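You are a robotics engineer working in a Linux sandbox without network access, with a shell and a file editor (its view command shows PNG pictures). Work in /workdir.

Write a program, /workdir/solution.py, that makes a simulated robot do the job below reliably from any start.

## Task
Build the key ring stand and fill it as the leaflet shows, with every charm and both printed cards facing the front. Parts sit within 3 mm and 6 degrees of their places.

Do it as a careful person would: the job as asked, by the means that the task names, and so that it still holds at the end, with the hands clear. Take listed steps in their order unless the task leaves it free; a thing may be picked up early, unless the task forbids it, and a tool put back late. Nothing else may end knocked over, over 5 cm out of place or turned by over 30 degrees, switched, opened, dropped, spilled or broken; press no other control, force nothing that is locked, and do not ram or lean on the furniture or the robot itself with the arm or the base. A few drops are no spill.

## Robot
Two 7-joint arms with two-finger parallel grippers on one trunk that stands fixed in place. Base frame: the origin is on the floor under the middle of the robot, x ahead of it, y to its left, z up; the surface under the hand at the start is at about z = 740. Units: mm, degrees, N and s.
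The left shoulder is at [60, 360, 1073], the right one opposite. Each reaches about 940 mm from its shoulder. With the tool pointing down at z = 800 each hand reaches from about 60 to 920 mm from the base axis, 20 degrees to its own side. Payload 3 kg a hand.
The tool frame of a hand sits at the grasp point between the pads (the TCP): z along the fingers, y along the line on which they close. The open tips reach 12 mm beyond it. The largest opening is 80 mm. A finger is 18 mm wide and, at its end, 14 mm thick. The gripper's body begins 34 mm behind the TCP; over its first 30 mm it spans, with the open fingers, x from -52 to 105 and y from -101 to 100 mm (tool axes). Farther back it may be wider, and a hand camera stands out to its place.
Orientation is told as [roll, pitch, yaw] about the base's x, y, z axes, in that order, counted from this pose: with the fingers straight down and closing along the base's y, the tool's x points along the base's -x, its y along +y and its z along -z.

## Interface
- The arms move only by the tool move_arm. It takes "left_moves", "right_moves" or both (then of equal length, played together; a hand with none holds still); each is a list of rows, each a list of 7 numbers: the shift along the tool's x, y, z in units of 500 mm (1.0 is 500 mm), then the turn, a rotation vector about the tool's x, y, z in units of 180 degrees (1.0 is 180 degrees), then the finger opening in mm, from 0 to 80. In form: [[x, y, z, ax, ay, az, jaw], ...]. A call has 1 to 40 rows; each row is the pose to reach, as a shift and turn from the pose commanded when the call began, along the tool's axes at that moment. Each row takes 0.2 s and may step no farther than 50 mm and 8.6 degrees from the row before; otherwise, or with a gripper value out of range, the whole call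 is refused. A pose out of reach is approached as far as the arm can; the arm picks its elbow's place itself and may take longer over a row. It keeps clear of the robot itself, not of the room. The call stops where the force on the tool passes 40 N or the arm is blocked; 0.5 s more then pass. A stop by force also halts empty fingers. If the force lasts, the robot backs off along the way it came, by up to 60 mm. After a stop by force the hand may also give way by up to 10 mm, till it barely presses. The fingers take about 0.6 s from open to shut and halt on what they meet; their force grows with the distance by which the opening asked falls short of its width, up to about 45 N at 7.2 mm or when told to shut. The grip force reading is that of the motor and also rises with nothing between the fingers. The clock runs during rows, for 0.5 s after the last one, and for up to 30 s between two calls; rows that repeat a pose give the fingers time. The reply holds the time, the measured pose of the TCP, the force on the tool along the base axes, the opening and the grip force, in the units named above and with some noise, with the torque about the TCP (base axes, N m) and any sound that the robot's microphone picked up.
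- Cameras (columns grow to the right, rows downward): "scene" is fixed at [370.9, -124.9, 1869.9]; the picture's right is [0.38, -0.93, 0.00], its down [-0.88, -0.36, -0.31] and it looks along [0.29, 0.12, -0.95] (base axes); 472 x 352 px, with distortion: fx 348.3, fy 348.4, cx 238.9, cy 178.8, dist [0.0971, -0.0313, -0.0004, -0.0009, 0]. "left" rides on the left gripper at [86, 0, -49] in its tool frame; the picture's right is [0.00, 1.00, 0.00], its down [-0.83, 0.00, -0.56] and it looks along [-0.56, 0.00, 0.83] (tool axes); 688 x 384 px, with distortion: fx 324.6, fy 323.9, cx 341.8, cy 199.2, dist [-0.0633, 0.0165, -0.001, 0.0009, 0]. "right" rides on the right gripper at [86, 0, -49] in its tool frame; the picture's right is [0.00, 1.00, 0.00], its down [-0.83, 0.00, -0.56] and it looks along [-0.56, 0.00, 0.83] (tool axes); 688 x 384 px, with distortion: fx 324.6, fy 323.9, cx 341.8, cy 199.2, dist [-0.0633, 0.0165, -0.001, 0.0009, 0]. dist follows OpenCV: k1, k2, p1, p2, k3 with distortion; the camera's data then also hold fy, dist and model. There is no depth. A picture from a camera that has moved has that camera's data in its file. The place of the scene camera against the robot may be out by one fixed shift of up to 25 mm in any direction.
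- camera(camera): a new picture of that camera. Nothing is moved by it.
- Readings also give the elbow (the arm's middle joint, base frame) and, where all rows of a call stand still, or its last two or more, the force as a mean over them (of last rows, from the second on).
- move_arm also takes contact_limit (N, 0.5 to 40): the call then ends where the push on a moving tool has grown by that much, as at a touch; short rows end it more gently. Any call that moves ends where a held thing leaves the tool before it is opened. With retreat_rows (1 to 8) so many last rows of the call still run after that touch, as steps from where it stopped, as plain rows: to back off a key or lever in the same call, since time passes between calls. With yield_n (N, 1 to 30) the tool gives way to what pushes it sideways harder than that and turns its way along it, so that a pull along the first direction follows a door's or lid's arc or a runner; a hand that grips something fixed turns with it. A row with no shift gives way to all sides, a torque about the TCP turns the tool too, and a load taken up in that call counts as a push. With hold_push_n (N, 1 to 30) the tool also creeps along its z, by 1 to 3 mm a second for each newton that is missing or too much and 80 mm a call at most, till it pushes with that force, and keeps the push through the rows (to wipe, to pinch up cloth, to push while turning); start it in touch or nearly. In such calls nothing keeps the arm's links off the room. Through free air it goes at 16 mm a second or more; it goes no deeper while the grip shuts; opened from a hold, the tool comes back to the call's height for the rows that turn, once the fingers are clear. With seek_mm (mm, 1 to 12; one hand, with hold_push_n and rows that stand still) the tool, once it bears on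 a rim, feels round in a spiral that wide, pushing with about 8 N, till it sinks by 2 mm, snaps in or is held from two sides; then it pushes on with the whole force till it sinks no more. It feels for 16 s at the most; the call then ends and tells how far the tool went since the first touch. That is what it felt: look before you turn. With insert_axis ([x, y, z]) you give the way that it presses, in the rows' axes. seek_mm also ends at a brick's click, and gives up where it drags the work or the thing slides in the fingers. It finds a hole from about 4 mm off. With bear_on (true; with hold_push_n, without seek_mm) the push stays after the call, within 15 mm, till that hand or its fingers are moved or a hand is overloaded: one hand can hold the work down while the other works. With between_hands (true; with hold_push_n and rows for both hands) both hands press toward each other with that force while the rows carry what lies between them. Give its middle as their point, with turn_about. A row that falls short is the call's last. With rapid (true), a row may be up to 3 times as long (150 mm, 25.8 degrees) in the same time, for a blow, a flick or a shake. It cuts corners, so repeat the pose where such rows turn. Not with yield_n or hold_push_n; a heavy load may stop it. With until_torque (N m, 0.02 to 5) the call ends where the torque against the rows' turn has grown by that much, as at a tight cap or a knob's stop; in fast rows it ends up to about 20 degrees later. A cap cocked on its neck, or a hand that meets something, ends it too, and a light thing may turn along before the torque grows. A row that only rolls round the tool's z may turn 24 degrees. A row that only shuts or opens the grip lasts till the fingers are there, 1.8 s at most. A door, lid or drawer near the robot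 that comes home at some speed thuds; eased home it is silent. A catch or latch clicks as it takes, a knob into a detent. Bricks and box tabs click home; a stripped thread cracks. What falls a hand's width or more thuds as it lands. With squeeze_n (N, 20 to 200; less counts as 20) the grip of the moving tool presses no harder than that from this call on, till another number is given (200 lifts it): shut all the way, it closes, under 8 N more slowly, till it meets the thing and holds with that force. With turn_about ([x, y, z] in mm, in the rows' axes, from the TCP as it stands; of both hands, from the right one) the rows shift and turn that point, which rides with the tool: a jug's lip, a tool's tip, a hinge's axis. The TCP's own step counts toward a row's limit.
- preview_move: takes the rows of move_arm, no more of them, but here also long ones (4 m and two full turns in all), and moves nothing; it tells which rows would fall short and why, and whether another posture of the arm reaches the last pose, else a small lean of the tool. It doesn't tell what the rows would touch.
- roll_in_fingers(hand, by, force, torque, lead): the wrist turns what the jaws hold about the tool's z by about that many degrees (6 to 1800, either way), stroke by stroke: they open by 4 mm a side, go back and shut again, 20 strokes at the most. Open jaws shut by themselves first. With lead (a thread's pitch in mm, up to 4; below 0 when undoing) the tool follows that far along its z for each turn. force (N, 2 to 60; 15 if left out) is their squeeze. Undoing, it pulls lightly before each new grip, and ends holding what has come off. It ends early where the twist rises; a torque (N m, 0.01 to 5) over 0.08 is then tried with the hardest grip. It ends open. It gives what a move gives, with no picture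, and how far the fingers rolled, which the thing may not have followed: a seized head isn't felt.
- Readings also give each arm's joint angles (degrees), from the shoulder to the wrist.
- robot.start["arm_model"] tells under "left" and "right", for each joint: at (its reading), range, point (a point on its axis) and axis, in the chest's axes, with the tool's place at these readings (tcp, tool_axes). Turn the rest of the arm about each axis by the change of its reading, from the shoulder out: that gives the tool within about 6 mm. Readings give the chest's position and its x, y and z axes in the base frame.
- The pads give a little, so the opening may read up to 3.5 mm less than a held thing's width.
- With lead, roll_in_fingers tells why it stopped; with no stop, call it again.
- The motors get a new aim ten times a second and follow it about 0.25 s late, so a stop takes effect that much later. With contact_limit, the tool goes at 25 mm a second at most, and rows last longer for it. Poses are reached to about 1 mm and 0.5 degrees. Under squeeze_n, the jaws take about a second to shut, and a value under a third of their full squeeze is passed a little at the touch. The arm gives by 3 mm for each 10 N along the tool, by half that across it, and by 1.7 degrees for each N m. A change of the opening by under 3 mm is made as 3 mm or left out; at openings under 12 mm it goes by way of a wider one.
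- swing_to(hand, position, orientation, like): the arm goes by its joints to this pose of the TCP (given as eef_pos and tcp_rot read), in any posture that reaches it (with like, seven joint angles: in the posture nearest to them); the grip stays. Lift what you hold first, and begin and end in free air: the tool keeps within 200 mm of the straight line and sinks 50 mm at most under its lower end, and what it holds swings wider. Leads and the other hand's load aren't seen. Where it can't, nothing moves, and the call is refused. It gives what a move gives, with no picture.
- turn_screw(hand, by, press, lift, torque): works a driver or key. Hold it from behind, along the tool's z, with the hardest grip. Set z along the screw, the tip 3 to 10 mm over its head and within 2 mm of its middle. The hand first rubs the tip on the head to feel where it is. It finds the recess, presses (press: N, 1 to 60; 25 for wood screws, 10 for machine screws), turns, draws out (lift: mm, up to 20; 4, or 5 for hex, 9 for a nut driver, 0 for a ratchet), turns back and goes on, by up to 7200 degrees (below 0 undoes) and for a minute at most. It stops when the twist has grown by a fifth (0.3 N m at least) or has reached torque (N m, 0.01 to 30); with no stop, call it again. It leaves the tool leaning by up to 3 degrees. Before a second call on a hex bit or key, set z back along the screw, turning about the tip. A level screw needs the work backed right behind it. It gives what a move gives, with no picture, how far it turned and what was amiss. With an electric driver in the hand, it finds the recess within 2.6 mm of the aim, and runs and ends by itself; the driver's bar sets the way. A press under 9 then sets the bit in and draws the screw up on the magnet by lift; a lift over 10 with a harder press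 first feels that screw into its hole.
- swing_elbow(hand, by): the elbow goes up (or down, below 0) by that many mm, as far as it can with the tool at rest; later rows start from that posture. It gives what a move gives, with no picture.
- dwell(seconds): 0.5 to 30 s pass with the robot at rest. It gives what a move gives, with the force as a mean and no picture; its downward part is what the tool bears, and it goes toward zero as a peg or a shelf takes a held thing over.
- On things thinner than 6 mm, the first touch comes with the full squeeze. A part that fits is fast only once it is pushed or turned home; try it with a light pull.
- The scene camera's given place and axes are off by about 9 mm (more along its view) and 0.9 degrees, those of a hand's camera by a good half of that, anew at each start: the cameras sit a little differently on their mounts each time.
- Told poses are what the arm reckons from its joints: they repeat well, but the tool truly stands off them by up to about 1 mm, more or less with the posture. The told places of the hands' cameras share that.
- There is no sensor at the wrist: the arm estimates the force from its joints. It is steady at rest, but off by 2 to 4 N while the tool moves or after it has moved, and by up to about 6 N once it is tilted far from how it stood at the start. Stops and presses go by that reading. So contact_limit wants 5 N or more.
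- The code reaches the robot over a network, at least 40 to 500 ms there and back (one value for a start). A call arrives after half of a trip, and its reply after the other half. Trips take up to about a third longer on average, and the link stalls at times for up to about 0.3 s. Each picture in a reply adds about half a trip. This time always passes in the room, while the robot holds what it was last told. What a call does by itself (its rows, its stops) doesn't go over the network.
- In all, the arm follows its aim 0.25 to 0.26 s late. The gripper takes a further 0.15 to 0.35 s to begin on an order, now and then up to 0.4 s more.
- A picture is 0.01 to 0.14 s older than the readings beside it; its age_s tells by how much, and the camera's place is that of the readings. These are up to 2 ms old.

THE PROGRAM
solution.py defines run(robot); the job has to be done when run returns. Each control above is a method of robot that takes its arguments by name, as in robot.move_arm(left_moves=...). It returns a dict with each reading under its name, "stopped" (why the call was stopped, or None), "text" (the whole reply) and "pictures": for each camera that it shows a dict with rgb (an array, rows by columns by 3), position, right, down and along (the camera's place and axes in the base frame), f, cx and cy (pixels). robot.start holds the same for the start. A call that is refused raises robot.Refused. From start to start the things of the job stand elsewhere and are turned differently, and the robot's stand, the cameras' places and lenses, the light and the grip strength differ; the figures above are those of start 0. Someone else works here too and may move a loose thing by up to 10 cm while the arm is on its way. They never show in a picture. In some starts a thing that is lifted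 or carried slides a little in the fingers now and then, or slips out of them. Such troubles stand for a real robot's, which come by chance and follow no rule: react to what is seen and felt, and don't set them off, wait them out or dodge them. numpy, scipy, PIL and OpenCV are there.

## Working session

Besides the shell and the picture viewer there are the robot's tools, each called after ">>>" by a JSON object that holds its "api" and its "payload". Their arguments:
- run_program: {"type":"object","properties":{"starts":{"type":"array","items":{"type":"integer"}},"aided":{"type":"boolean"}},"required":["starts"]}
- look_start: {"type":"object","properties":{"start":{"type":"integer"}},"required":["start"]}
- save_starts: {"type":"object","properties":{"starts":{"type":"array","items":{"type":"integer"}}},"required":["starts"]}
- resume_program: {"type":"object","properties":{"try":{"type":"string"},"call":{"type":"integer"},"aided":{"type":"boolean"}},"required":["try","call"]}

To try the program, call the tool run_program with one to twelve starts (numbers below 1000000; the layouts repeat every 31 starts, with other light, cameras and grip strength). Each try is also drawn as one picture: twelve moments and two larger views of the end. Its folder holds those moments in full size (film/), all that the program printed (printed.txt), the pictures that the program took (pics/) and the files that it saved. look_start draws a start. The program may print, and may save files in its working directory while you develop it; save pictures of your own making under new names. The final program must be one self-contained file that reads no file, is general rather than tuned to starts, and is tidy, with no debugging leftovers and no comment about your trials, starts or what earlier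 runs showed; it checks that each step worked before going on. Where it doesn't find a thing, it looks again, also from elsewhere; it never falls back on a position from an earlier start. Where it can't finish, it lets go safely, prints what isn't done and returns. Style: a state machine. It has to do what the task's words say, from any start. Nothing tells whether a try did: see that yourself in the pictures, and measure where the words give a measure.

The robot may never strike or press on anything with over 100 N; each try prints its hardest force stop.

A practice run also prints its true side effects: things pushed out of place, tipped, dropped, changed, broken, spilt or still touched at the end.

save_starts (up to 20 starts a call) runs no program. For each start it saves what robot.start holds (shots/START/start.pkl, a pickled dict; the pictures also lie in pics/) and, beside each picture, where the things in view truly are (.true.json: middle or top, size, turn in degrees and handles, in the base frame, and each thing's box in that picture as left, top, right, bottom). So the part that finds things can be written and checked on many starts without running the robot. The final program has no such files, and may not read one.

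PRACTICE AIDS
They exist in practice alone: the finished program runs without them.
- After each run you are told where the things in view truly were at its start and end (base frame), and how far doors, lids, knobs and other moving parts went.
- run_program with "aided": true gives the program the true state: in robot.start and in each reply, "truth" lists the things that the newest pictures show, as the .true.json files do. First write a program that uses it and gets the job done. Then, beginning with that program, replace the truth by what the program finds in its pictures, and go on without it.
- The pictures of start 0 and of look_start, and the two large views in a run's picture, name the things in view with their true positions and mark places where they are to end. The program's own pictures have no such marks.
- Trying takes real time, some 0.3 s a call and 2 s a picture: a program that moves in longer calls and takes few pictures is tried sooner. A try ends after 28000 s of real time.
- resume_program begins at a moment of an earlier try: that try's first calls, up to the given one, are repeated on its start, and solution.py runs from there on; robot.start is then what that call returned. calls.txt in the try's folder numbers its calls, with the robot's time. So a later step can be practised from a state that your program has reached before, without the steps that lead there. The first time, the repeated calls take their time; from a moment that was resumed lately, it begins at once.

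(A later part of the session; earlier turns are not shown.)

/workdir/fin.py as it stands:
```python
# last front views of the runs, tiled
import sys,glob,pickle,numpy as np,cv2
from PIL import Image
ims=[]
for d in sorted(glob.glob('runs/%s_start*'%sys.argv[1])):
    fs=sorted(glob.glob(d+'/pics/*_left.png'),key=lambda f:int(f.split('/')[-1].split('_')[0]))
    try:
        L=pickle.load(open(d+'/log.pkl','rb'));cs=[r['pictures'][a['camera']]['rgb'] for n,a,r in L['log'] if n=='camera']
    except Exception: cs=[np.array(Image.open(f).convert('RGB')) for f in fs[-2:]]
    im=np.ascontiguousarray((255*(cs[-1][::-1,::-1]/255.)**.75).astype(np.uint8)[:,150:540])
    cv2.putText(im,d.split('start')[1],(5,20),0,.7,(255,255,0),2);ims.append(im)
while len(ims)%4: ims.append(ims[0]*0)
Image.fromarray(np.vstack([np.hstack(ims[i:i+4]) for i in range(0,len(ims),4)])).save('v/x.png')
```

>>> {"api": "run_program", "payload": {"starts": [305,312,313,314,315,316,317,318,319,320,321,322]}}

```text
start 305: the program ran to its end; ended at 902 s after 567 calls; force stops 0; side effects: none; picture: runs/056_start305/film.png
truly, at the start (base frame, mm): key ring stand base middle [685.0, -22.0, 759.0], turned 106.0 degrees; stepped side middle [795.0, -230.0, 802.0], turned -90.0 degrees; stepped side middle [795.0, -300.0, 802.0], turned -90.0 degrees; slotted rail middle [572.0, -325.0, 761.0], turned -90.0 degrees; slotted rail middle [617.0, -343.0, 761.0], turned 91.0 degrees; slotted rail middle [690.0, -366.0, 761.0], turned -90.0 degrees; carded pig key ring middle [659.0, 238.0, 791.0], turned -90.0 degrees; carded pig key ring middle [584.0, 302.0, 791.0], turned -90.0 degrees; carded pig key ring middle [734.0, 366.0, 791.0], turned -90.0 degrees; carded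 bear key ring middle [584.0, 174.0, 791.0], turned -90.0 degrees; carded bear key ring middle [734.0, 238.0, 791.0], turned -90.0 degrees; carded bear key ring middle [659.0, 366.0, 791.0], turned -90.0 degrees; carded cat key ring middle [584.0, 366.0, 791.0], turned -90.0 degrees; carded cat key ring middle [659.0, 174.0, 791.0], turned -90.0 degrees; carded cat key ring middle [734.0, 302.0, 791.0], turned -90.0 degrees; carded frog key ring middle [659.0, 302.0, 791.0], turned -90.0 degrees
truly, at the end (base frame, mm): key ring stand base middle [655.0, -6.0, 759.0], turned -86.0 degrees; stepped side middle [661.0, -91.0, 802.0], turned -86.0 degrees; stepped side middle [650.0, 78.0, 802.0], turned -86.0 degrees; slotted rail middle [704.0, -3.0, 851.0], turned -86.0 degrees; slotted rail middle [656.0, -7.0, 823.0], turned 94.0 degrees; slotted rail middle [608.0, -9.0, 795.0], turned -86.0 degrees; carded pig key ring middle [692.0, 82.0, 885.0], turned -86.0 degrees; carded pig key ring middle [595.0, 76.0, 829.0], turned -86.0 degrees; carded pig key ring middle [643.0, 78.0, 857.0], turned -86.0 degrees; carded bear key ring middle [599.0, 19.0, 829.0], turned -86.0 degrees; carded bear key ring middle [695.0, 25.0, 885.0], turned -86.0 degrees; carded bear key ring middle [647.0, 22.0, 857.0], turned -86.0 degrees; carded cat key ring middle [603.0, -38.0, 829.0], turned -86.0 degrees; carded cat key ring middle [699.0, -32.0, 885.0], turned -86.0 degrees; carded cat key ring middle [651.0, -36.0, 857.0], turned -86.0 degrees; carded frog key ring middle [703.0, -90.0, 885.0], turned -86.0 degrees
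right side is in
post is in
left side is in
rail 1 is in
rail 2 is in
rail 3 is in
sign is in
price card is in
white key ring in row 1 is in
red key ring in row 1 is in
yellow key ring in row 1 is in
blue key ring in row 1 is in
red key ring in row 2 is in
red key ring in row 3 is in
take: stopped in row 5 (left hand): the held thing left the tool; the commanded pose is now the measured one
white key ring in row 3 is in
white key ring in row 2 is in
blue key ring in row 2 is in
blue key ring in row 3 is in
yellow key ring in row 3 is in
yellow key ring in row 2 is in
the stand is built and filled

start 312: the program ran to its end; ended at 1058 s after 573 calls; force stops 0; side effects: none; picture: runs/056_start312/film.png
truly, at the start (base frame, mm): key ring stand base middle [735.0, -30.0, 759.0], turned -90.0 degrees; stepped side middle [795.0, -230.0, 802.0], turned -90.0 degrees; stepped side middle [795.0, -300.0, 802.0], turned -90.0 degrees; slotted rail middle [558.0, -229.0, 761.0], turned -85.0 degrees; slotted rail middle [629.0, -325.0, 761.0], turned -90.0 degrees; slotted rail middle [686.0, -325.0, 761.0], turned -90.0 degrees; carded pig key ring middle [659.0, 238.0, 791.0], turned -90.0 degrees; carded pig key ring middle [584.0, 302.0, 791.0], turned -90.0 degrees; carded pig key ring middle [734.0, 366.0, 791.0], turned -90.0 degrees; carded bear key ring middle [584.0, 174.0, 791.0], turned -90.0 degrees; carded bear key ring middle [734.0, 238.0, 791.0], turned -90.0 degrees; carded bear key ring middle [659.0, 366.0, 791.0], turned -90.0 degrees; carded cat key ring middle [584.0, 366.0, 791.0], turned -90.0 degrees; carded cat key ring middle [659.0, 174.0, 791.0], turned -90.0 degrees; carded cat key ring middle [734.0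, 302.0, 791.0], turned -90.0 degrees; carded frog key ring middle [659.0, 302.0, 791.0], turned -90.0 degrees
truly, at the end (base frame, mm): key ring stand base middle [690.0, -6.0, 759.0], turned -92.0 degrees; stepped side middle [687.0, -91.0, 802.0], turned -92.0 degrees; stepped side middle [693.0, 79.0, 802.0], turned -92.0 degrees; slotted rail middle [642.0, -5.0, 795.0], turned -92.0 degrees; slotted rail middle [690.0, -6.0, 823.0], turned -92.0 degrees; slotted rail middle [738.0, -7.0, 851.0], turned -92.0 degrees; carded pig key ring middle [736.0, 78.0, 885.0], turned -92.0 degrees; carded pig key ring middle [638.0, 81.0, 829.0], turned -92.0 degrees; carded pig key ring middle [688.0, 80.0, 857.0], turned -92.0 degrees; carded bear key ring middle [637.0, 25.0, 829.0], turned -92.0 degrees; carded bear key ring middle [733.0, 21.0, 885.0], turned -92.0 degrees; carded bear key ring middle [684.0, 24.0, 857.0], turned -92.0 degrees; carded cat key ring middle [635.0, -33.0, 829.0], turned -92.0 degrees; carded cat key ring middle [682.0, -33.0, 857.0], turned -92.0 degrees; carded cat key ring middle [730.0, -36.0, 885.0], turned -92.0 degrees; carded frog key ring middle [730.0, -93.0, 885.0], turned -92.0 degrees
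right side is in
post is in
left side is in
rail 1 is in
rail 2 is in
rail 3 is in
sign is in
price card is in
white key ring in row 1 is in
set_in: stopped in row 9 (left hand): the held thing left the tool; the commanded pose is now the measured one
red key ring in row 1 is in
yellow key ring in row 1 is in
blue key ring in row 1 is in
red key ring in row 2 is in
red key ring in row 3 is in
white key ring in row 3 is in
white key ring in row 2 is in
blue key ring in row 2 is in
blue key ring in row 3 is in
yellow key ring in row 3 is in
yellow key ring in row 2 is in
the stand is built and filled

start 313: the program ran to its end; ended at 1970 s after 1139 calls; force stops 0; side effects: none; picture: runs/056_start313/film.png
truly, at the start (base frame, mm): key ring stand base middle [713.0, -72.0, 759.0], turned -7.0 degrees; stepped side middle [845.0, -280.0, 802.0], turned -90.0 degrees; stepped side middle [845.0, -350.0, 802.0], turned -90.0 degrees; slotted rail middle [626.0, -328.0, 761.0], turned -90.0 degrees; slotted rail middle [679.0, -375.0, 761.0], turned -90.0 degrees; slotted rail middle [736.0, -375.0, 761.0], turned -90.0 degrees; carded pig key ring middle [709.0, 188.0, 791.0], turned -90.0 degrees; carded pig key ring middle [634.0, 252.0, 791.0], turned -90.0 degrees; carded pig key ring middle [784.0, 316.0, 791.0], turned -90.0 degrees; carded bear key ring middle [634.0, 124.0, 791.0], turned -90.0 degrees; carded bear key ring middle [784.0, 188.0, 791.0], turned -90.0 degrees; carded bear key ring middle [709.0, 316.0, 791.0], turned -90.0 degrees; carded cat key ring middle [634.0, 316.0, 791.0], turned -90.0 degrees; carded cat key ring middle [709.0, 124.0, 791.0], turned -90.0 degrees; carded cat key ring middle [784.0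, 252.0, 791.0], turned -90.0 degrees; carded frog key ring middle [709.0, 252.0, 791.0], turned -90.0 degrees
truly, at the end (base frame, mm): key ring stand base middle [675.0, -50.0, 759.0], turned -92.0 degrees; stepped side middle [672.0, -135.0, 802.0], turned -92.0 degrees; stepped side middle [679.0, 35.0, 802.0], turned -92.0 degrees; slotted rail middle [676.0, -50.0, 823.0], turned 87.0 degrees; slotted rail middle [724.0, -53.0, 851.0], turned -92.0 degrees; slotted rail middle [627.0, -48.0, 795.0], turned -92.0 degrees; carded pig key ring middle [720.0, 33.0, 885.0], turned -92.0 degrees; carded pig key ring middle [624.0, 38.0, 829.0], turned -92.0 degrees; carded pig key ring middle [721.0, 340.0, 758.0], turned -180.0 degrees; carded bear key ring middle [622.0, -19.0, 829.0], turned -92.0 degrees; carded bear key ring middle [719.0, -25.0, 885.0], turned -92.0 degrees; carded bear key ring middle [670.0, -21.0, 857.0], turned -93.0 degrees; carded cat key ring middle [619.0, -76.0, 829.0], turned -92.0 degrees; carded cat key ring middle [668.0, -79.0, 857.0], turned -93.0 degrees; carded cat key ring middle [716.0, -80.0, 885.0], turned -92.0 degrees; carded frog key ring middle [713.0, -137.0, 885.0], turned -92.0 degrees
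right side is in
post is in
left side is in
rail 1 is in
rail 2 is in
set_in: stopped in row 4 (right hand): the held thing left the tool; the commanded pose is now the measured one
rail 3 is in
sign is in
price card is in
white key ring in row 1 is in
set_in: stopped in row 5 (left hand): the held thing left the tool; the commanded pose is now the measured one
red key ring in row 1 is in
yellow key ring in row 1 is in
blue key ring in row 1 is in
red key ring in row 2 is in
set_in: the red key ring in row 3 does not go in
set_in: the red key ring in row 3 does not go in
set_in: the red key ring in row 3 does not go in
set_in: the red key ring in row 3 does not go in
set_in: the red key ring in row 3 does not go in
red key ring in row 3 is in
white key ring in row 3 is in
white key ring in row 2 is in
blue key ring in row 2 is in
blue key ring in row 3 is in
yellow key ring in row 3 is in
set_in: stopped in row 7 (left hand): the held thing left the tool; the commanded pose is now the measured one
recover: stopped in row 12 (left hand): the arm was blocked (forearm on something outside); the commanded pose is now the measured one
recover: stopped in row 12 (left hand): the arm was blocked; the commanded pose is now the measured one
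recover: stopped in row 15 (left hand): the arm was blocked (forearm on something outside); the commanded pose is now the measured one
recover: stopped in row 4 (left hand): the arm was blocked (forearm on something outside); the commanded pose is now the measured one
recover: stopped in row 15 (left hand): the arm was blocked (forearm on something outside); the commanded pose is now the measured one
recover: stopped in row 2 (left hand): the arm was blocked (forearm on something outside); the commanded pose is now the measured one
recover: stopped in row 15 (left hand): the arm was blocked (forearm on something outside); the commanded pose is now the measured one
recover: stopped in row 3 (left hand): the arm was blocked (forearm on something outside); the commanded pose is now the measured one
not done: yellow key ring in row 2

start 314: the program ran to its end; ended at 819 s after 547 calls; force stops 0; side effects: none; picture: runs/056_start314/film.png
truly, at the start (base frame, mm): key ring stand base middle [646.0, -52.0, 759.0], turned 179.0 degrees; stepped side middle [795.0, -230.0, 802.0], turned -90.0 degrees; stepped side middle [795.0, -300.0, 802.0], turned -90.0 degrees; slotted rail middle [572.0, -325.0, 761.0], turned -90.0 degrees; slotted rail middle [629.0, -325.0, 761.0], turned -90.0 degrees; slotted rail middle [686.0, -325.0, 761.0], turned -90.0 degrees; carded pig key ring middle [659.0, 238.0, 791.0], turned -90.0 degrees; carded pig key ring middle [584.0, 302.0, 791.0], turned -90.0 degrees; carded pig key ring middle [734.0, 366.0, 791.0], turned -90.0 degrees; carded bear key ring middle [584.0, 174.0, 791.0], turned -90.0 degrees; carded bear key ring middle [734.0, 238.0, 791.0], turned -90.0 degrees; carded bear key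 ring middle [659.0, 366.0, 791.0], turned -90.0 degrees; carded cat key ring middle [584.0, 366.0, 791.0], turned -90.0 degrees; carded cat key ring middle [659.0, 174.0, 791.0], turned -90.0 degrees; carded cat key ring middle [734.0, 302.0, 791.0], turned -90.0 degrees; carded frog key ring middle [659.0, 302.0, 791.0], turned -90.0 degrees
truly, at the end (base frame, mm): key ring stand base middle [654.0, -5.0, 759.0], turned -86.0 degrees; stepped side middle [660.0, -90.0, 802.0], turned -86.0 degrees; stepped side middle [648.0, 80.0, 802.0], turned -86.0 degrees; slotted rail middle [606.0, -9.0, 795.0], turned -86.0 degrees; slotted rail middle [654.0, -5.0, 823.0], turned -86.0 degrees; slotted rail middle [702.0, -1.0, 851.0], turned -86.0 degrees; carded pig key ring middle [691.0, 83.0, 885.0], turned -86.0 degrees; carded pig key ring middle [595.0, 76.0, 829.0], turned -86.0 degrees; carded pig key ring middle [642.0, 79.0, 857.0], turned -86.0 degrees; carded bear key ring middle [599.0, 20.0, 829.0], turned -86.0 degrees; carded bear key ring middle [694.0, 26.0, 885.0], turned -86.0 degrees; carded bear key ring middle [646.0, 23.0, 857.0], turned -86.0 degrees; carded cat key ring middle [601.0, -37.0, 829.0], turned -86.0 degrees; carded cat key ring middle [697.0, -30.0, 885.0], turned -86.0 degrees; carded cat key ring middle [649.0, -33.0, 857.0], turned -86.0 degrees; carded frog key ring middle [702.0, -86.0, 885.0], turned -86.0 degrees
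right side is in
post is in
left side is in
rail 1 is in
rail 2 is in
rail 3 is in
sign is in
price card is in
white key ring in row 1 is in
red key ring in row 1 is in
yellow key ring in row 1 is in
blue key ring in row 1 is in
red key ring in row 2 is in
red key ring in row 3 is in
white key ring in row 3 is in
white key ring in row 2 is in
blue key ring in row 2 is in
blue key ring in row 3 is in
yellow key ring in row 3 is in
yellow key ring in row 2 is in
the stand is built and filled

start 315: the program ran to its end; ended at 891 s after 529 calls; force stops 0; side effects: none; picture: runs/056_start315/film.png
truly, at the start (base frame, mm): key ring stand base middle [717.0, 16.0, 759.0], turned 14.0 degrees; stepped side middle [795.0, -180.0, 802.0], turned -90.0 degrees; stepped side middle [795.0, -250.0, 802.0], turned -90.0 degrees; slotted rail middle [533.0, -166.0, 756.0], turned 90.0 degrees; slotted rail middle [629.0, -275.0, 761.0], turned -90.0 degrees; slotted rail middle [686.0, -275.0, 761.0], turned -90.0 degrees; carded pig key ring middle [659.0, 288.0, 791.0], turned -90.0 degrees; carded pig key ring middle [584.0, 352.0, 791.0], turned -90.0 degrees; carded pig key ring middle [734.0, 416.0, 791.0], turned -90.0 degrees; carded bear key ring middle [584.0, 224.0, 791.0], turned -90.0 degrees; carded bear key ring middle [734.0, 288.0, 791.0], turned -90.0 degrees; carded bear key ring middle [659.0, 416.0, 791.0], turned -90.0 degrees; carded cat key ring middle [584.0, 416.0, 791.0], turned -90.0 degrees; carded cat key ring middle [659.0, 224.0, 791.0], turned -90.0 degrees; carded cat key ring middle [734.0, 352.0, 791.0], turned -90.0 degrees; carded frog key ring middle [659.0, 352.0, 791.0], turned -90.0 degrees
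truly, at the end (base frame, mm): key ring stand base middle [676.0, 0.0, 759.0], turned -88.0 degrees; stepped side middle [674.0, 85.0, 802.0], turned -88.0 degrees; stepped side middle [679.0, -85.0, 802.0], turned -88.0 degrees; slotted rail middle [724.0, 1.0, 851.0], turned 92.0 degrees; slotted rail middle [628.0, -2.0, 795.0], turned 92.0 degrees; slotted rail middle [676.0, -1.0, 823.0], turned -88.0 degrees; carded pig key ring middle [716.0, 86.0, 885.0], turned -88.0 degrees; carded pig key ring middle [620.0, 83.0, 829.0], turned -88.0 degrees; carded pig key ring middle [667.0, 85.0, 857.0], turned -88.0 degrees; carded bear key ring middle [621.0, 26.0, 829.0], turned -88.0 degrees; carded bear key ring middle [718.0, 29.0, 885.0], turned -88.0 degrees; carded bear key ring middle [669.0, 27.0, 857.0], turned -88.0 degrees; carded cat key ring middle [622.0, -30.0, 829.0], turned -88.0 degrees; carded cat key ring middle [671.0, -30.0, 857.0], turned -88.0 degrees; carded cat key ring middle [719.0, -28.0, 885.0], turned -88.0 degrees; carded frog key ring middle [720.0, -85.0, 885.0], turned -88.0 degrees
left side is in
post is in
right side is in
rail 1 is in
rail 2 is in
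rail 3 is in
sign is in
price card is in
white key ring in row 1 is in
red key ring in row 1 is in
yellow key ring in row 1 is in
blue key ring in row 1 is in
red key ring in row 2 is in
red key ring in row 3 is in
white key ring in row 3 is in
white key ring in row 2 is in
blue key ring in row 2 is in
blue key ring in row 3 is in
yellow key ring in row 3 is in
yellow key ring in row 2 is in
the stand is built and filled

start 316: the program ran to its end; ended at 879 s after 505 calls; force stops 0; side effects: none; picture: runs/056_start316/film.png
truly, at the start (base frame, mm): key ring stand base middle [733.0, -63.0, 759.0], turned -89.0 degrees; stepped side middle [795.0, -230.0, 802.0], turned -90.0 degrees; stepped side middle [795.0, -300.0, 802.0], turned -90.0 degrees; slotted rail middle [572.0, -325.0, 761.0], turned -90.0 degrees; slotted rail middle [629.0, -325.0, 761.0], turned -90.0 degrees; slotted rail middle [686.0, -325.0, 761.0], turned -90.0 degrees; carded pig key ring middle [659.0, 238.0, 791.0], turned -90.0 degrees; carded pig key ring middle [584.0, 302.0, 791.0], turned -90.0 degrees; carded pig key ring middle [734.0, 366.0, 791.0], turned -90.0 degrees; carded bear key ring middle [584.0, 174.0, 791.0], turned -90.0 degrees; carded bear key ring middle [734.0, 238.0, 791.0], turned -90.0 degrees; carded bear key ring middle [659.0, 366.0, 791.0], turned -90.0 degrees; carded cat key ring middle [584.0, 366.0, 791.0], turned -90.0 degrees; carded cat key ring middle [659.0, 174.0, 791.0], turned -90.0 degrees; carded cat key ring middle [734.0, 302.0, 791.0], turned -90.0 degrees; carded frog key ring middle [659.0, 302.0, 791.0], turned -90.0 degrees
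truly, at the end (base frame, mm): key ring stand base middle [668.0, -7.0, 759.0], turned -92.0 degrees; stepped side middle [665.0, -92.0, 802.0], turned -92.0 degrees; stepped side middle [671.0, 78.0, 802.0], turned -92.0 degrees; slotted rail middle [620.0, -5.0, 795.0], turned -92.0 degrees; slotted rail middle [668.0, -7.0, 823.0], turned -92.0 degrees; slotted rail middle [716.0, -9.0, 851.0], turned -92.0 degrees; carded pig key ring middle [712.0, 76.0, 885.0], turned -92.0 degrees; carded pig key ring middle [617.0, 80.0, 829.0], turned -92.0 degrees; carded pig key ring middle [666.0, 79.0, 857.0], turned -92.0 degrees; carded bear key ring middle [615.0, 23.0, 829.0], turned -92.0 degrees; carded bear key ring middle [712.0, 20.0, 885.0], turned -92.0 degrees; carded bear key ring middle [662.0, 22.0, 857.0], turned -92.0 degrees; carded cat key ring middle [612.0, -33.0, 829.0], turned -92.0 degrees; carded cat key ring middle [660.0, -36.0, 857.0], turned -92.0 degrees; carded cat key ring middle [708.0, -37.0, 885.0], turned -92.0 degrees; carded frog key ring middle [707.0, -94.0, 885.0], turned -92.0 degrees
right side is in
post is in
left side is in
rail 1 is in
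rail 2 is in
rail 3 is in
sign is in
price card is in
white key ring in row 1 is in
red key ring in row 1 is in
yellow key ring in row 1 is in
blue key ring in row 1 is in
red key ring in row 2 is in
red key ring in row 3 is in
white key ring in row 3 is in
white key ring in row 2 is in
blue key ring in row 2 is in
blue key ring in row 3 is in
yellow key ring in row 3 is in
yellow key ring in row 2 is in
the stand is built and filled

start 317: the program ran to its end; ended at 934 s after 563 calls; force stops 0; side effects: none; picture: runs/056_start317/film.png
truly, at the start (base frame, mm): key ring stand base middle [701.0, -18.0, 759.0], turned -164.0 degrees; stepped side middle [795.0, -230.0, 802.0], turned -90.0 degrees; stepped side middle [795.0, -300.0, 802.0], turned -90.0 degrees; slotted rail middle [572.0, -325.0, 761.0], turned -90.0 degrees; slotted rail middle [629.0, -325.0, 761.0], turned -90.0 degrees; slotted rail middle [677.0, -333.0, 761.0], turned -90.0 degrees; carded pig key ring middle [659.0, 238.0, 791.0], turned -90.0 degrees; carded pig key ring middle [584.0, 302.0, 791.0], turned -90.0 degrees; carded pig key ring middle [734.0, 366.0, 791.0], turned -90.0 degrees; carded bear key ring middle [584.0, 174.0, 791.0], turned -90.0 degrees; carded bear key ring middle [734.0, 238.0, 791.0], turned -90.0 degrees; carded bear key ring middle [659.0, 366.0, 791.0], turned -90.0 degrees; carded cat key ring middle [584.0, 366.0, 791.0], turned -90.0 degrees; carded cat key ring middle [659.0, 174.0, 791.0], turned -90.0 degrees; carded cat key ring middle [734.0, 302.0, 791.0], turned -90.0 degrees; carded frog key ring middle [659.0, 302.0, 791.0], turned -90.0 degrees
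truly, at the end (base frame, mm): key ring stand base middle [652.0, -6.0, 759.0], turned -86.0 degrees; stepped side middle [659.0, -91.0, 802.0], turned -86.0 degrees; stepped side middle [647.0, 79.0, 802.0], turned -86.0 degrees; slotted rail middle [605.0, -10.0, 795.0], turned -86.0 degrees; slotted rail middle [653.0, -7.0, 823.0], turned 94.0 degrees; slotted rail middle [701.0, -3.0, 851.0], turned -86.0 degrees; carded pig key ring middle [688.0, 81.0, 885.0], turned -86.0 degrees; carded pig key ring middle [592.0, 75.0, 829.0], turned -86.0 degrees; carded pig key ring middle [641.0, 78.0, 857.0], turned -86.0 degrees; carded bear key ring middle [596.0, 18.0, 829.0], turned -86.0 degrees; carded bear key ring middle [692.0, 24.0, 885.0], turned -86.0 degrees; carded bear key ring middle [644.0, 21.0, 857.0], turned -86.0 degrees; carded cat key ring middle [600.0, -38.0, 829.0], turned -86.0 degrees; carded cat key ring middle [696.0, -32.0, 885.0], turned -86.0 degrees; carded cat key ring middle [648.0, -36.0, 857.0], turned -86.0 degrees; carded frog key ring middle [700.0, -88.0, 885.0], turned -86.0 degrees
right side is in
post is in
left side is in
rail 1 is in
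rail 2 is in
rail 3 is in
sign is in
price card is in
white key ring in row 1 is in
red key ring in row 1 is in
yellow key ring in row 1 is in
blue key ring in row 1 is in
set_in: the red key ring in row 2 does not go in
red key ring in row 2 is in
red key ring in row 3 is in
white key ring in row 3 is in
white key ring in row 2 is in
blue key ring in row 2 is in
blue key ring in row 3 is in
yellow key ring in row 3 is in
yellow key ring in row 2 is in
the stand is built and filled

start 318: the program ran to its end; ended at 839 s after 523 calls; force stops 0; side effects: none; picture: runs/056_start318/film.png
truly, at the start (base frame, mm): key ring stand base middle [723.0, -91.0, 759.0], turned -97.0 degrees; stepped side middle [845.0, -280.0, 802.0], turned -90.0 degrees; stepped side middle [845.0, -350.0, 802.0], turned -90.0 degrees; slotted rail middle [613.0, -379.0, 761.0], turned -100.0 degrees; slotted rail middle [679.0, -375.0, 761.0], turned -90.0 degrees; slotted rail middle [736.0, -375.0, 761.0], turned -90.0 degrees; carded pig key ring middle [709.0, 188.0, 791.0], turned -90.0 degrees; carded pig key ring middle [634.0, 252.0, 791.0], turned -90.0 degrees; carded pig key ring middle [784.0, 316.0, 791.0], turned -90.0 degrees; carded bear key ring middle [634.0, 124.0, 791.0], turned -90.0 degrees; carded bear key ring middle [784.0, 188.0, 791.0], turned -90.0 degrees; carded bear key ring middle [709.0, 316.0, 791.0], turned -90.0 degrees; carded cat key ring middle [634.0, 316.0, 791.0], turned -90.0 degrees; carded cat key ring middle [709.0, 124.0, 791.0], turned -90.0 degrees; carded cat key ring middle [784.0, 252.0, 791.0], turned -90.0 degrees; carded frog key ring middle [709.0, 252.0, 791.0], turned -90.0 degrees
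truly, at the end (base frame, mm): key ring stand base middle [675.0, -51.0, 759.0], turned -92.0 degrees; stepped side middle [673.0, -136.0, 802.0], turned -92.0 degrees; stepped side middle [677.0, 34.0, 802.0], turned -91.0 degrees; slotted rail middle [627.0, -50.0, 795.0], turned -92.0 degrees; slotted rail middle [675.0, -52.0, 823.0], turned 88.0 degrees; slotted rail middle [723.0, -53.0, 851.0], turned -91.0 degrees; carded pig key ring middle [720.0, 32.0, 885.0], turned -92.0 degrees; carded pig key ring middle [624.0, 35.0, 829.0], turned -92.0 degrees; carded pig key ring middle [671.0, 33.0, 857.0], turned -92.0 degrees; carded bear key ring middle [621.0, -21.0, 829.0], turned -92.0 degrees; carded bear key ring middle [718.0, -24.0, 885.0], turned -91.0 degrees; carded bear key ring middle [670.0, -22.0, 857.0], turned -92.0 degrees; carded cat key ring middle [620.0, -78.0, 829.0], turned -92.0 degrees; carded cat key ring middle [668.0, -80.0, 857.0], turned -92.0 degrees; carded cat key ring middle [716.0, -81.0, 885.0], turned -91.0 degrees; carded frog key ring middle [715.0, -138.0, 885.0], turned -91.0 degrees
right side is in
post is in
left side is in
rail 1 is in
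rail 2 is in
rail 3 is in
sign is in
price card is in
white key ring in row 1 is in
red key ring in row 1 is in
yellow key ring in row 1 is in
blue key ring in row 1 is in
red key ring in row 2 is in
red key ring in row 3 is in
white key ring in row 3 is in
white key ring in row 2 is in
blue key ring in row 2 is in
blue key ring in row 3 is in
yellow key ring in row 3 is in
yellow key ring in row 2 is in
the stand is built and filled

start 319: the program ran to its end; ended at 938 s after 505 calls; force stops 0; side effects: none; picture: runs/056_start319/film.png
truly, at the start (base frame, mm): key ring stand base middle [735.0, -30.0, 759.0], turned -90.0 degrees; stepped side middle [795.0, -230.0, 802.0], turned -90.0 degrees; stepped side middle [795.0, -300.0, 802.0], turned -90.0 degrees; slotted rail middle [572.0, -325.0, 761.0], turned -90.0 degrees; slotted rail middle [629.0, -325.0, 761.0], turned -90.0 degrees; slotted rail middle [686.0, -295.0, 761.0], turned -94.0 degrees; carded pig key ring middle [659.0, 238.0, 791.0], turned -90.0 degrees; carded pig key ring middle [584.0, 302.0, 791.0], turned -90.0 degrees; carded pig key ring middle [734.0, 366.0, 791.0], turned -90.0 degrees; carded bear key ring middle [584.0, 174.0, 791.0], turned -90.0 degrees; carded bear key ring middle [734.0, 238.0, 791.0], turned -90.0 degrees; carded bear key ring middle [659.0, 366.0, 791.0], turned -90.0 degrees; carded cat key ring middle [584.0, 366.0, 791.0], turned -90.0 degrees; carded cat key ring middle [659.0, 174.0, 791.0], turned -90.0 degrees; carded cat key ring middle [734.0, 302.0, 791.0], turned -90.0 degrees; carded frog key ring middle [659.0, 302.0, 791.0], turned -90.0 degrees
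truly, at the end (base frame, mm): key ring stand base middle [669.0, -7.0, 759.0], turned -93.0 degrees; stepped side middle [665.0, -92.0, 802.0], turned -93.0 degrees; stepped side middle [674.0, 78.0, 802.0], turned -93.0 degrees; slotted rail middle [670.0, -7.0, 823.0], turned -93.0 degrees; slotted rail middle [718.0, -10.0, 851.0], turned 87.0 degrees; slotted rail middle [622.0, -4.0, 795.0], turned 87.0 degrees; carded pig key ring middle [716.0, 76.0, 885.0], turned -93.0 degrees; carded pig key ring middle [622.0, 82.0, 829.0], turned -93.0 degrees; carded pig key ring middle [669.0, 78.0, 857.0], turned -93.0 degrees; carded bear key ring middle [617.0, 25.0, 829.0], turned -93.0 degrees; carded bear key ring middle [712.0, 18.0, 885.0], turned -93.0 degrees; carded bear key ring middle [664.0, 21.0, 857.0], turned -93.0 degrees; carded cat key ring middle [614.0, -32.0, 829.0], turned -93.0 degrees; carded cat key ring middle [661.0, -35.0, 857.0], turned -93.0 degrees; carded cat key ring middle [711.0, -37.0, 885.0], turned -93.0 degrees; carded frog key ring middle [706.0, -95.0, 885.0], turned -93.0 degrees
right side is in
post is in
left side is in
rail 1 is in
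rail 2 is in
rail 3 is in
sign is in
price card is in
white key ring in row 1 is in
red key ring in row 1 is in
yellow key ring in row 1 is in
blue key ring in row 1 is in
red key ring in row 2 is in
red key ring in row 3 is in
white key ring in row 3 is in
white key ring in row 2 is in
blue key ring in row 2 is in
blue key ring in row 3 is in
yellow key ring in row 3 is in
yellow key ring in row 2 is in
the stand is built and filled

start 320: the program ran to its end; ended at 865 s after 498 calls; force stops 0; side effects: none; picture: runs/056_start320/film.png
truly, at the start (base frame, mm): key ring stand base middle [735.0, -30.0, 759.0], turned -90.0 degrees; stepped side middle [795.0, -230.0, 802.0], turned -90.0 degrees; stepped side middle [795.0, -300.0, 802.0], turned -90.0 degrees; slotted rail middle [567.0, -248.0, 761.0], turned 86.0 degrees; slotted rail middle [629.0, -325.0, 761.0], turned -90.0 degrees; slotted rail middle [680.0, -357.0, 761.0], turned 92.0 degrees; carded pig key ring middle [659.0, 238.0, 791.0], turned -90.0 degrees; carded pig key ring middle [584.0, 302.0, 791.0], turned -90.0 degrees; carded pig key ring middle [734.0, 366.0, 791.0], turned -90.0 degrees; carded bear key ring middle [584.0, 174.0, 791.0], turned -90.0 degrees; carded bear key ring middle [734.0, 238.0, 791.0], turned -90.0 degrees; carded bear key ring middle [659.0, 366.0, 791.0], turned -90.0 degrees; carded cat key ring middle [584.0, 366.0, 791.0], turned -90.0 degrees; carded cat key ring middle [659.0, 174.0, 791.0], turned -90.0 degrees; carded cat key ring middle [734.0, 302.0, 791.0], turned -90.0 degrees; carded frog key ring middle [659.0, 302.0, 791.0], turned -90.0 degrees
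truly, at the end (base frame, mm): key ring stand base middle [665.0, 4.0, 759.0], turned -92.0 degrees; stepped side middle [662.0, -81.0, 802.0], turned -92.0 degrees; stepped side middle [667.0, 89.0, 802.0], turned -92.0 degrees; slotted rail middle [617.0, 6.0, 795.0], turned 88.0 degrees; slotted rail middle [665.0, 5.0, 823.0], turned 88.0 degrees; slotted rail middle [713.0, 3.0, 851.0], turned -92.0 degrees; carded pig key ring middle [711.0, 89.0, 885.0], turned -92.0 degrees; carded pig key ring middle [613.0, 92.0, 829.0], turned -92.0 degrees; carded pig key ring middle [662.0, 90.0, 857.0], turned -92.0 degrees; carded bear key ring middle [612.0, 35.0, 829.0], turned -92.0 degrees; carded bear key ring middle [707.0, 32.0, 885.0], turned -92.0 degrees; carded bear key ring middle [659.0, 33.0, 857.0], turned -92.0 degrees; carded cat key ring middle [610.0, -21.0, 829.0], turned -92.0 degrees; carded cat key ring middle [657.0, -24.0, 857.0], turned -92.0 degrees; carded cat key ring middle [705.0, -25.0, 885.0], turned -92.0 degrees; carded frog key ring middle [704.0, -82.0, 885.0], turned -92.0 degrees
right side is in
post is in
left side is in
rail 1 is in
rail 2 is in
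rail 3 is in
sign is in
price card is in
white key ring in row 1 is in
red key ring in row 1 is in
yellow key ring in row 1 is in
blue key ring in row 1 is in
red key ring in row 2 is in
red key ring in row 3 is in
white key ring in row 3 is in
white key ring in row 2 is in
blue key ring in row 2 is in
blue key ring in row 3 is in
yellow key ring in row 3 is in
yellow key ring in row 2 is in
the stand is built and filled

start 321: the program ran to its end; ended at 961 s after 556 calls; force stops 0; side effects: none; picture: runs/056_start321/film.png
truly, at the start (base frame, mm): key ring stand base middle [705.0, -56.0, 759.0], turned 5.0 degrees; stepped side middle [795.0, -230.0, 802.0], turned -90.0 degrees; stepped side middle [795.0, -300.0, 802.0], turned -90.0 degrees; slotted rail middle [572.0, -325.0, 761.0], turned -90.0 degrees; slotted rail middle [629.0, -325.0, 761.0], turned -90.0 degrees; slotted rail middle [686.0, -325.0, 761.0], turned -90.0 degrees; carded pig key ring middle [659.0, 238.0, 791.0], turned -90.0 degrees; carded pig key ring middle [584.0, 302.0, 791.0], turned -90.0 degrees; carded pig key ring middle [734.0, 366.0, 791.0], turned -90.0 degrees; carded bear key ring middle [584.0, 174.0, 791.0], turned -90.0 degrees; carded bear key ring middle [734.0, 238.0, 791.0], turned -90.0 degrees; carded bear key ring middle [659.0, 366.0, 791.0], turned -90.0 degrees; carded cat key ring middle [584.0, 366.0, 791.0], turned -90.0 degrees; carded cat key ring middle [659.0, 174.0, 791.0], turned -90.0 degrees; carded cat key ring middle [734.0, 302.0, 791.0], turned -90.0 degrees; carded frog key ring middle [659.0, 302.0, 791.0], turned -90.0 degrees
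truly, at the end (base frame, mm): key ring stand base middle [657.0, -7.0, 759.0], turned -93.0 degrees; stepped side middle [662.0, 78.0, 802.0], turned -93.0 degrees; stepped side middle [652.0, -92.0, 802.0], turned -94.0 degrees; slotted rail middle [705.0, -10.0, 851.0], turned -93.0 degrees; slotted rail middle [657.0, -7.0, 823.0], turned -93.0 degrees; slotted rail middle [609.0, -4.0, 795.0], turned -93.0 degrees; carded pig key ring middle [704.0, 76.0, 885.0], turned -93.0 degrees; carded pig key ring middle [607.0, 82.0, 829.0], turned -93.0 degrees; carded pig key ring middle [656.0, 78.0, 857.0], turned -93.0 degrees; carded bear key ring middle [605.0, 25.0, 829.0], turned -93.0 degrees; carded bear key ring middle [700.0, 19.0, 885.0], turned -93.0 degrees; carded bear key ring middle [652.0, 22.0, 857.0], turned -93.0 degrees; carded cat key ring middle [601.0, -32.0, 829.0], turned -93.0 degrees; carded cat key ring middle [648.0, -35.0, 857.0], turned -93.0 degrees; carded cat key ring middle [696.0, -38.0, 885.0], turned -93.0 degrees; carded frog key ring middle [693.0, -94.0, 885.0], turned -93.0 degrees
left side is in
post is in
right side is in
rail 1 is in
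rail 2 is in
rail 3 is in
sign is in
price card is in
white key ring in row 1 is in
red key ring in row 1 is in
yellow key ring in row 1 is in
blue key ring in row 1 is in
red key ring in row 2 is in
red key ring in row 3 is in
white key ring in row 3 is in
white key ring in row 2 is in
blue key ring in row 2 is in
blue key ring in row 3 is in
yellow key ring in row 3 is in
yellow key ring in row 2 is in
the stand is built and filled

start 322: the program ran to its end; ended at 1179 s after 580 calls; force stops 0; side effects: none; picture: runs/056_start322/film.png
truly, at the start (base frame, mm): key ring stand base middle [728.0, -59.0, 759.0], turned 9.0 degrees; stepped side middle [795.0, -280.0, 802.0], turned -90.0 degrees; stepped side middle [795.0, -350.0, 802.0], turned -90.0 degrees; slotted rail middle [572.0, -375.0, 761.0], turned -90.0 degrees; slotted rail middle [629.0, -375.0, 761.0], turned -90.0 degrees; slotted rail middle [686.0, -375.0, 761.0], turned -90.0 degrees; carded pig key ring middle [659.0, 188.0, 791.0], turned -90.0 degrees; carded pig key ring middle [584.0, 252.0, 791.0], turned -90.0 degrees; carded pig key ring middle [734.0, 316.0, 791.0], turned -90.0 degrees; carded bear key ring middle [584.0, 124.0, 791.0], turned -90.0 degrees; carded bear key ring middle [734.0, 188.0, 791.0], turned -90.0 degrees; carded bear key ring middle [659.0, 316.0, 791.0], turned -90.0 degrees; carded cat key ring middle [584.0, 316.0, 791.0], turned -90.0 degrees; carded cat key ring middle [659.0, 124.0, 791.0], turned -90.0 degrees; carded cat key ring middle [734.0, 252.0, 791.0], turned -90.0 degrees; carded frog key ring middle [659.0, 252.0, 791.0], turned -90.0 degrees
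truly, at the end (base frame, mm): key ring stand base middle [655.0, -55.0, 759.0], turned -93.0 degrees; stepped side middle [659.0, 29.0, 802.0], turned -93.0 degrees; stepped side middle [651.0, -140.0, 802.0], turned -93.0 degrees; slotted rail middle [607.0, -53.0, 795.0], turned -93.0 degrees; slotted rail middle [656.0, -56.0, 823.0], turned 87.0 degrees; slotted rail middle [703.0, -58.0, 851.0], turned 87.0 degrees; carded pig key ring middle [701.0, 28.0, 885.0], turned -93.0 degrees; carded pig key ring middle [606.0, 33.0, 829.0], turned -93.0 degrees; carded pig key ring middle [653.0, 31.0, 857.0], turned -93.0 degrees; carded bear key ring middle [602.0, -24.0, 829.0], turned -93.0 degrees; carded bear key ring middle [698.0, -28.0, 885.0], turned -93.0 degrees; carded bear key ring middle [650.0, -26.0, 857.0], turned -93.0 degrees; carded cat key ring middle [599.0, -81.0, 829.0], turned -93.0 degrees; carded cat key ring middle [647.0, -84.0, 857.0], turned -93.0 degrees; carded cat key ring middle [695.0, -86.0, 885.0], turned -93.0 degrees; carded frog key ring middle [693.0, -143.0, 885.0], turned -93.0 degrees
left side is in
post is in
right side is in
rail 1 is in
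rail 2 is in
rail 3 is in
sign is in
price card is in
white key ring in row 1 is in
red key ring in row 1 is in
yellow key ring in row 1 is in
blue key ring in row 1 is in
red key ring in row 2 is in
red key ring in row 3 is in
white key ring in row 3 is in
white key ring in row 2 is in
blue key ring in row 2 is in
blue key ring in row 3 is in
yellow key ring in row 3 is in
yellow key ring in row 2 is in
the stand is built and filled
```

```bash
cd /workdir; cp solution.py sol_056.py; python fin.py 056; cmp solution.py runs/056_start322/solution.py && echo same; grep -n "stopped\|blocked" runs/056_start313/calls.txt | head; tail -5 runs/056_start313/calls.txt; ls runs/056_start313/pics | grep png | sort -n | tail -62 | tr '\n' ' '
```

```text
same
1123 1965.0 s move_arm
1124 1965.9 s swing_elbow
1125 1966.8 s swing_elbow
1126 1969.4 s swing_to
1127 1970.2 s swing_to
820_left.png 823_left.png 829_left.png 835_right.png 844_left.png 847_left.png 853_right.png 865_left.png 868_left.png 874_right.png 883_right.png 888_left.png 891_left.png 894_left.png 900_left.png 906_right.png 915_left.png 918_left.png 924_right.png 937_right.png 942_left.png 948_left.png 961_left.png 966_right.png 972_right.png 982_right.png 988_left.png 994_left.png 997_left.png 1000_left.png 1005_right.png 1008_right.png 1014_left.png 1023_left.png 1026_left.png 1033_left.png 1042_left.png 1045_left.png 1051_left.png 1060_left.png 1063_left.png 1069_left.png 1078_left.png 1081_left.png 1087_left.png 1098_left.png 1101_left.png 1112_left.png 1115_left.png 1121_left.png 1130_left.png 1133_left.png 1140_left.png 1143_left.png 1147_left.png 1150_left.png 1153_left.png 1159_left.png 1164_left.png 1167_left.png 1173_left.png 1176_left.png 
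```

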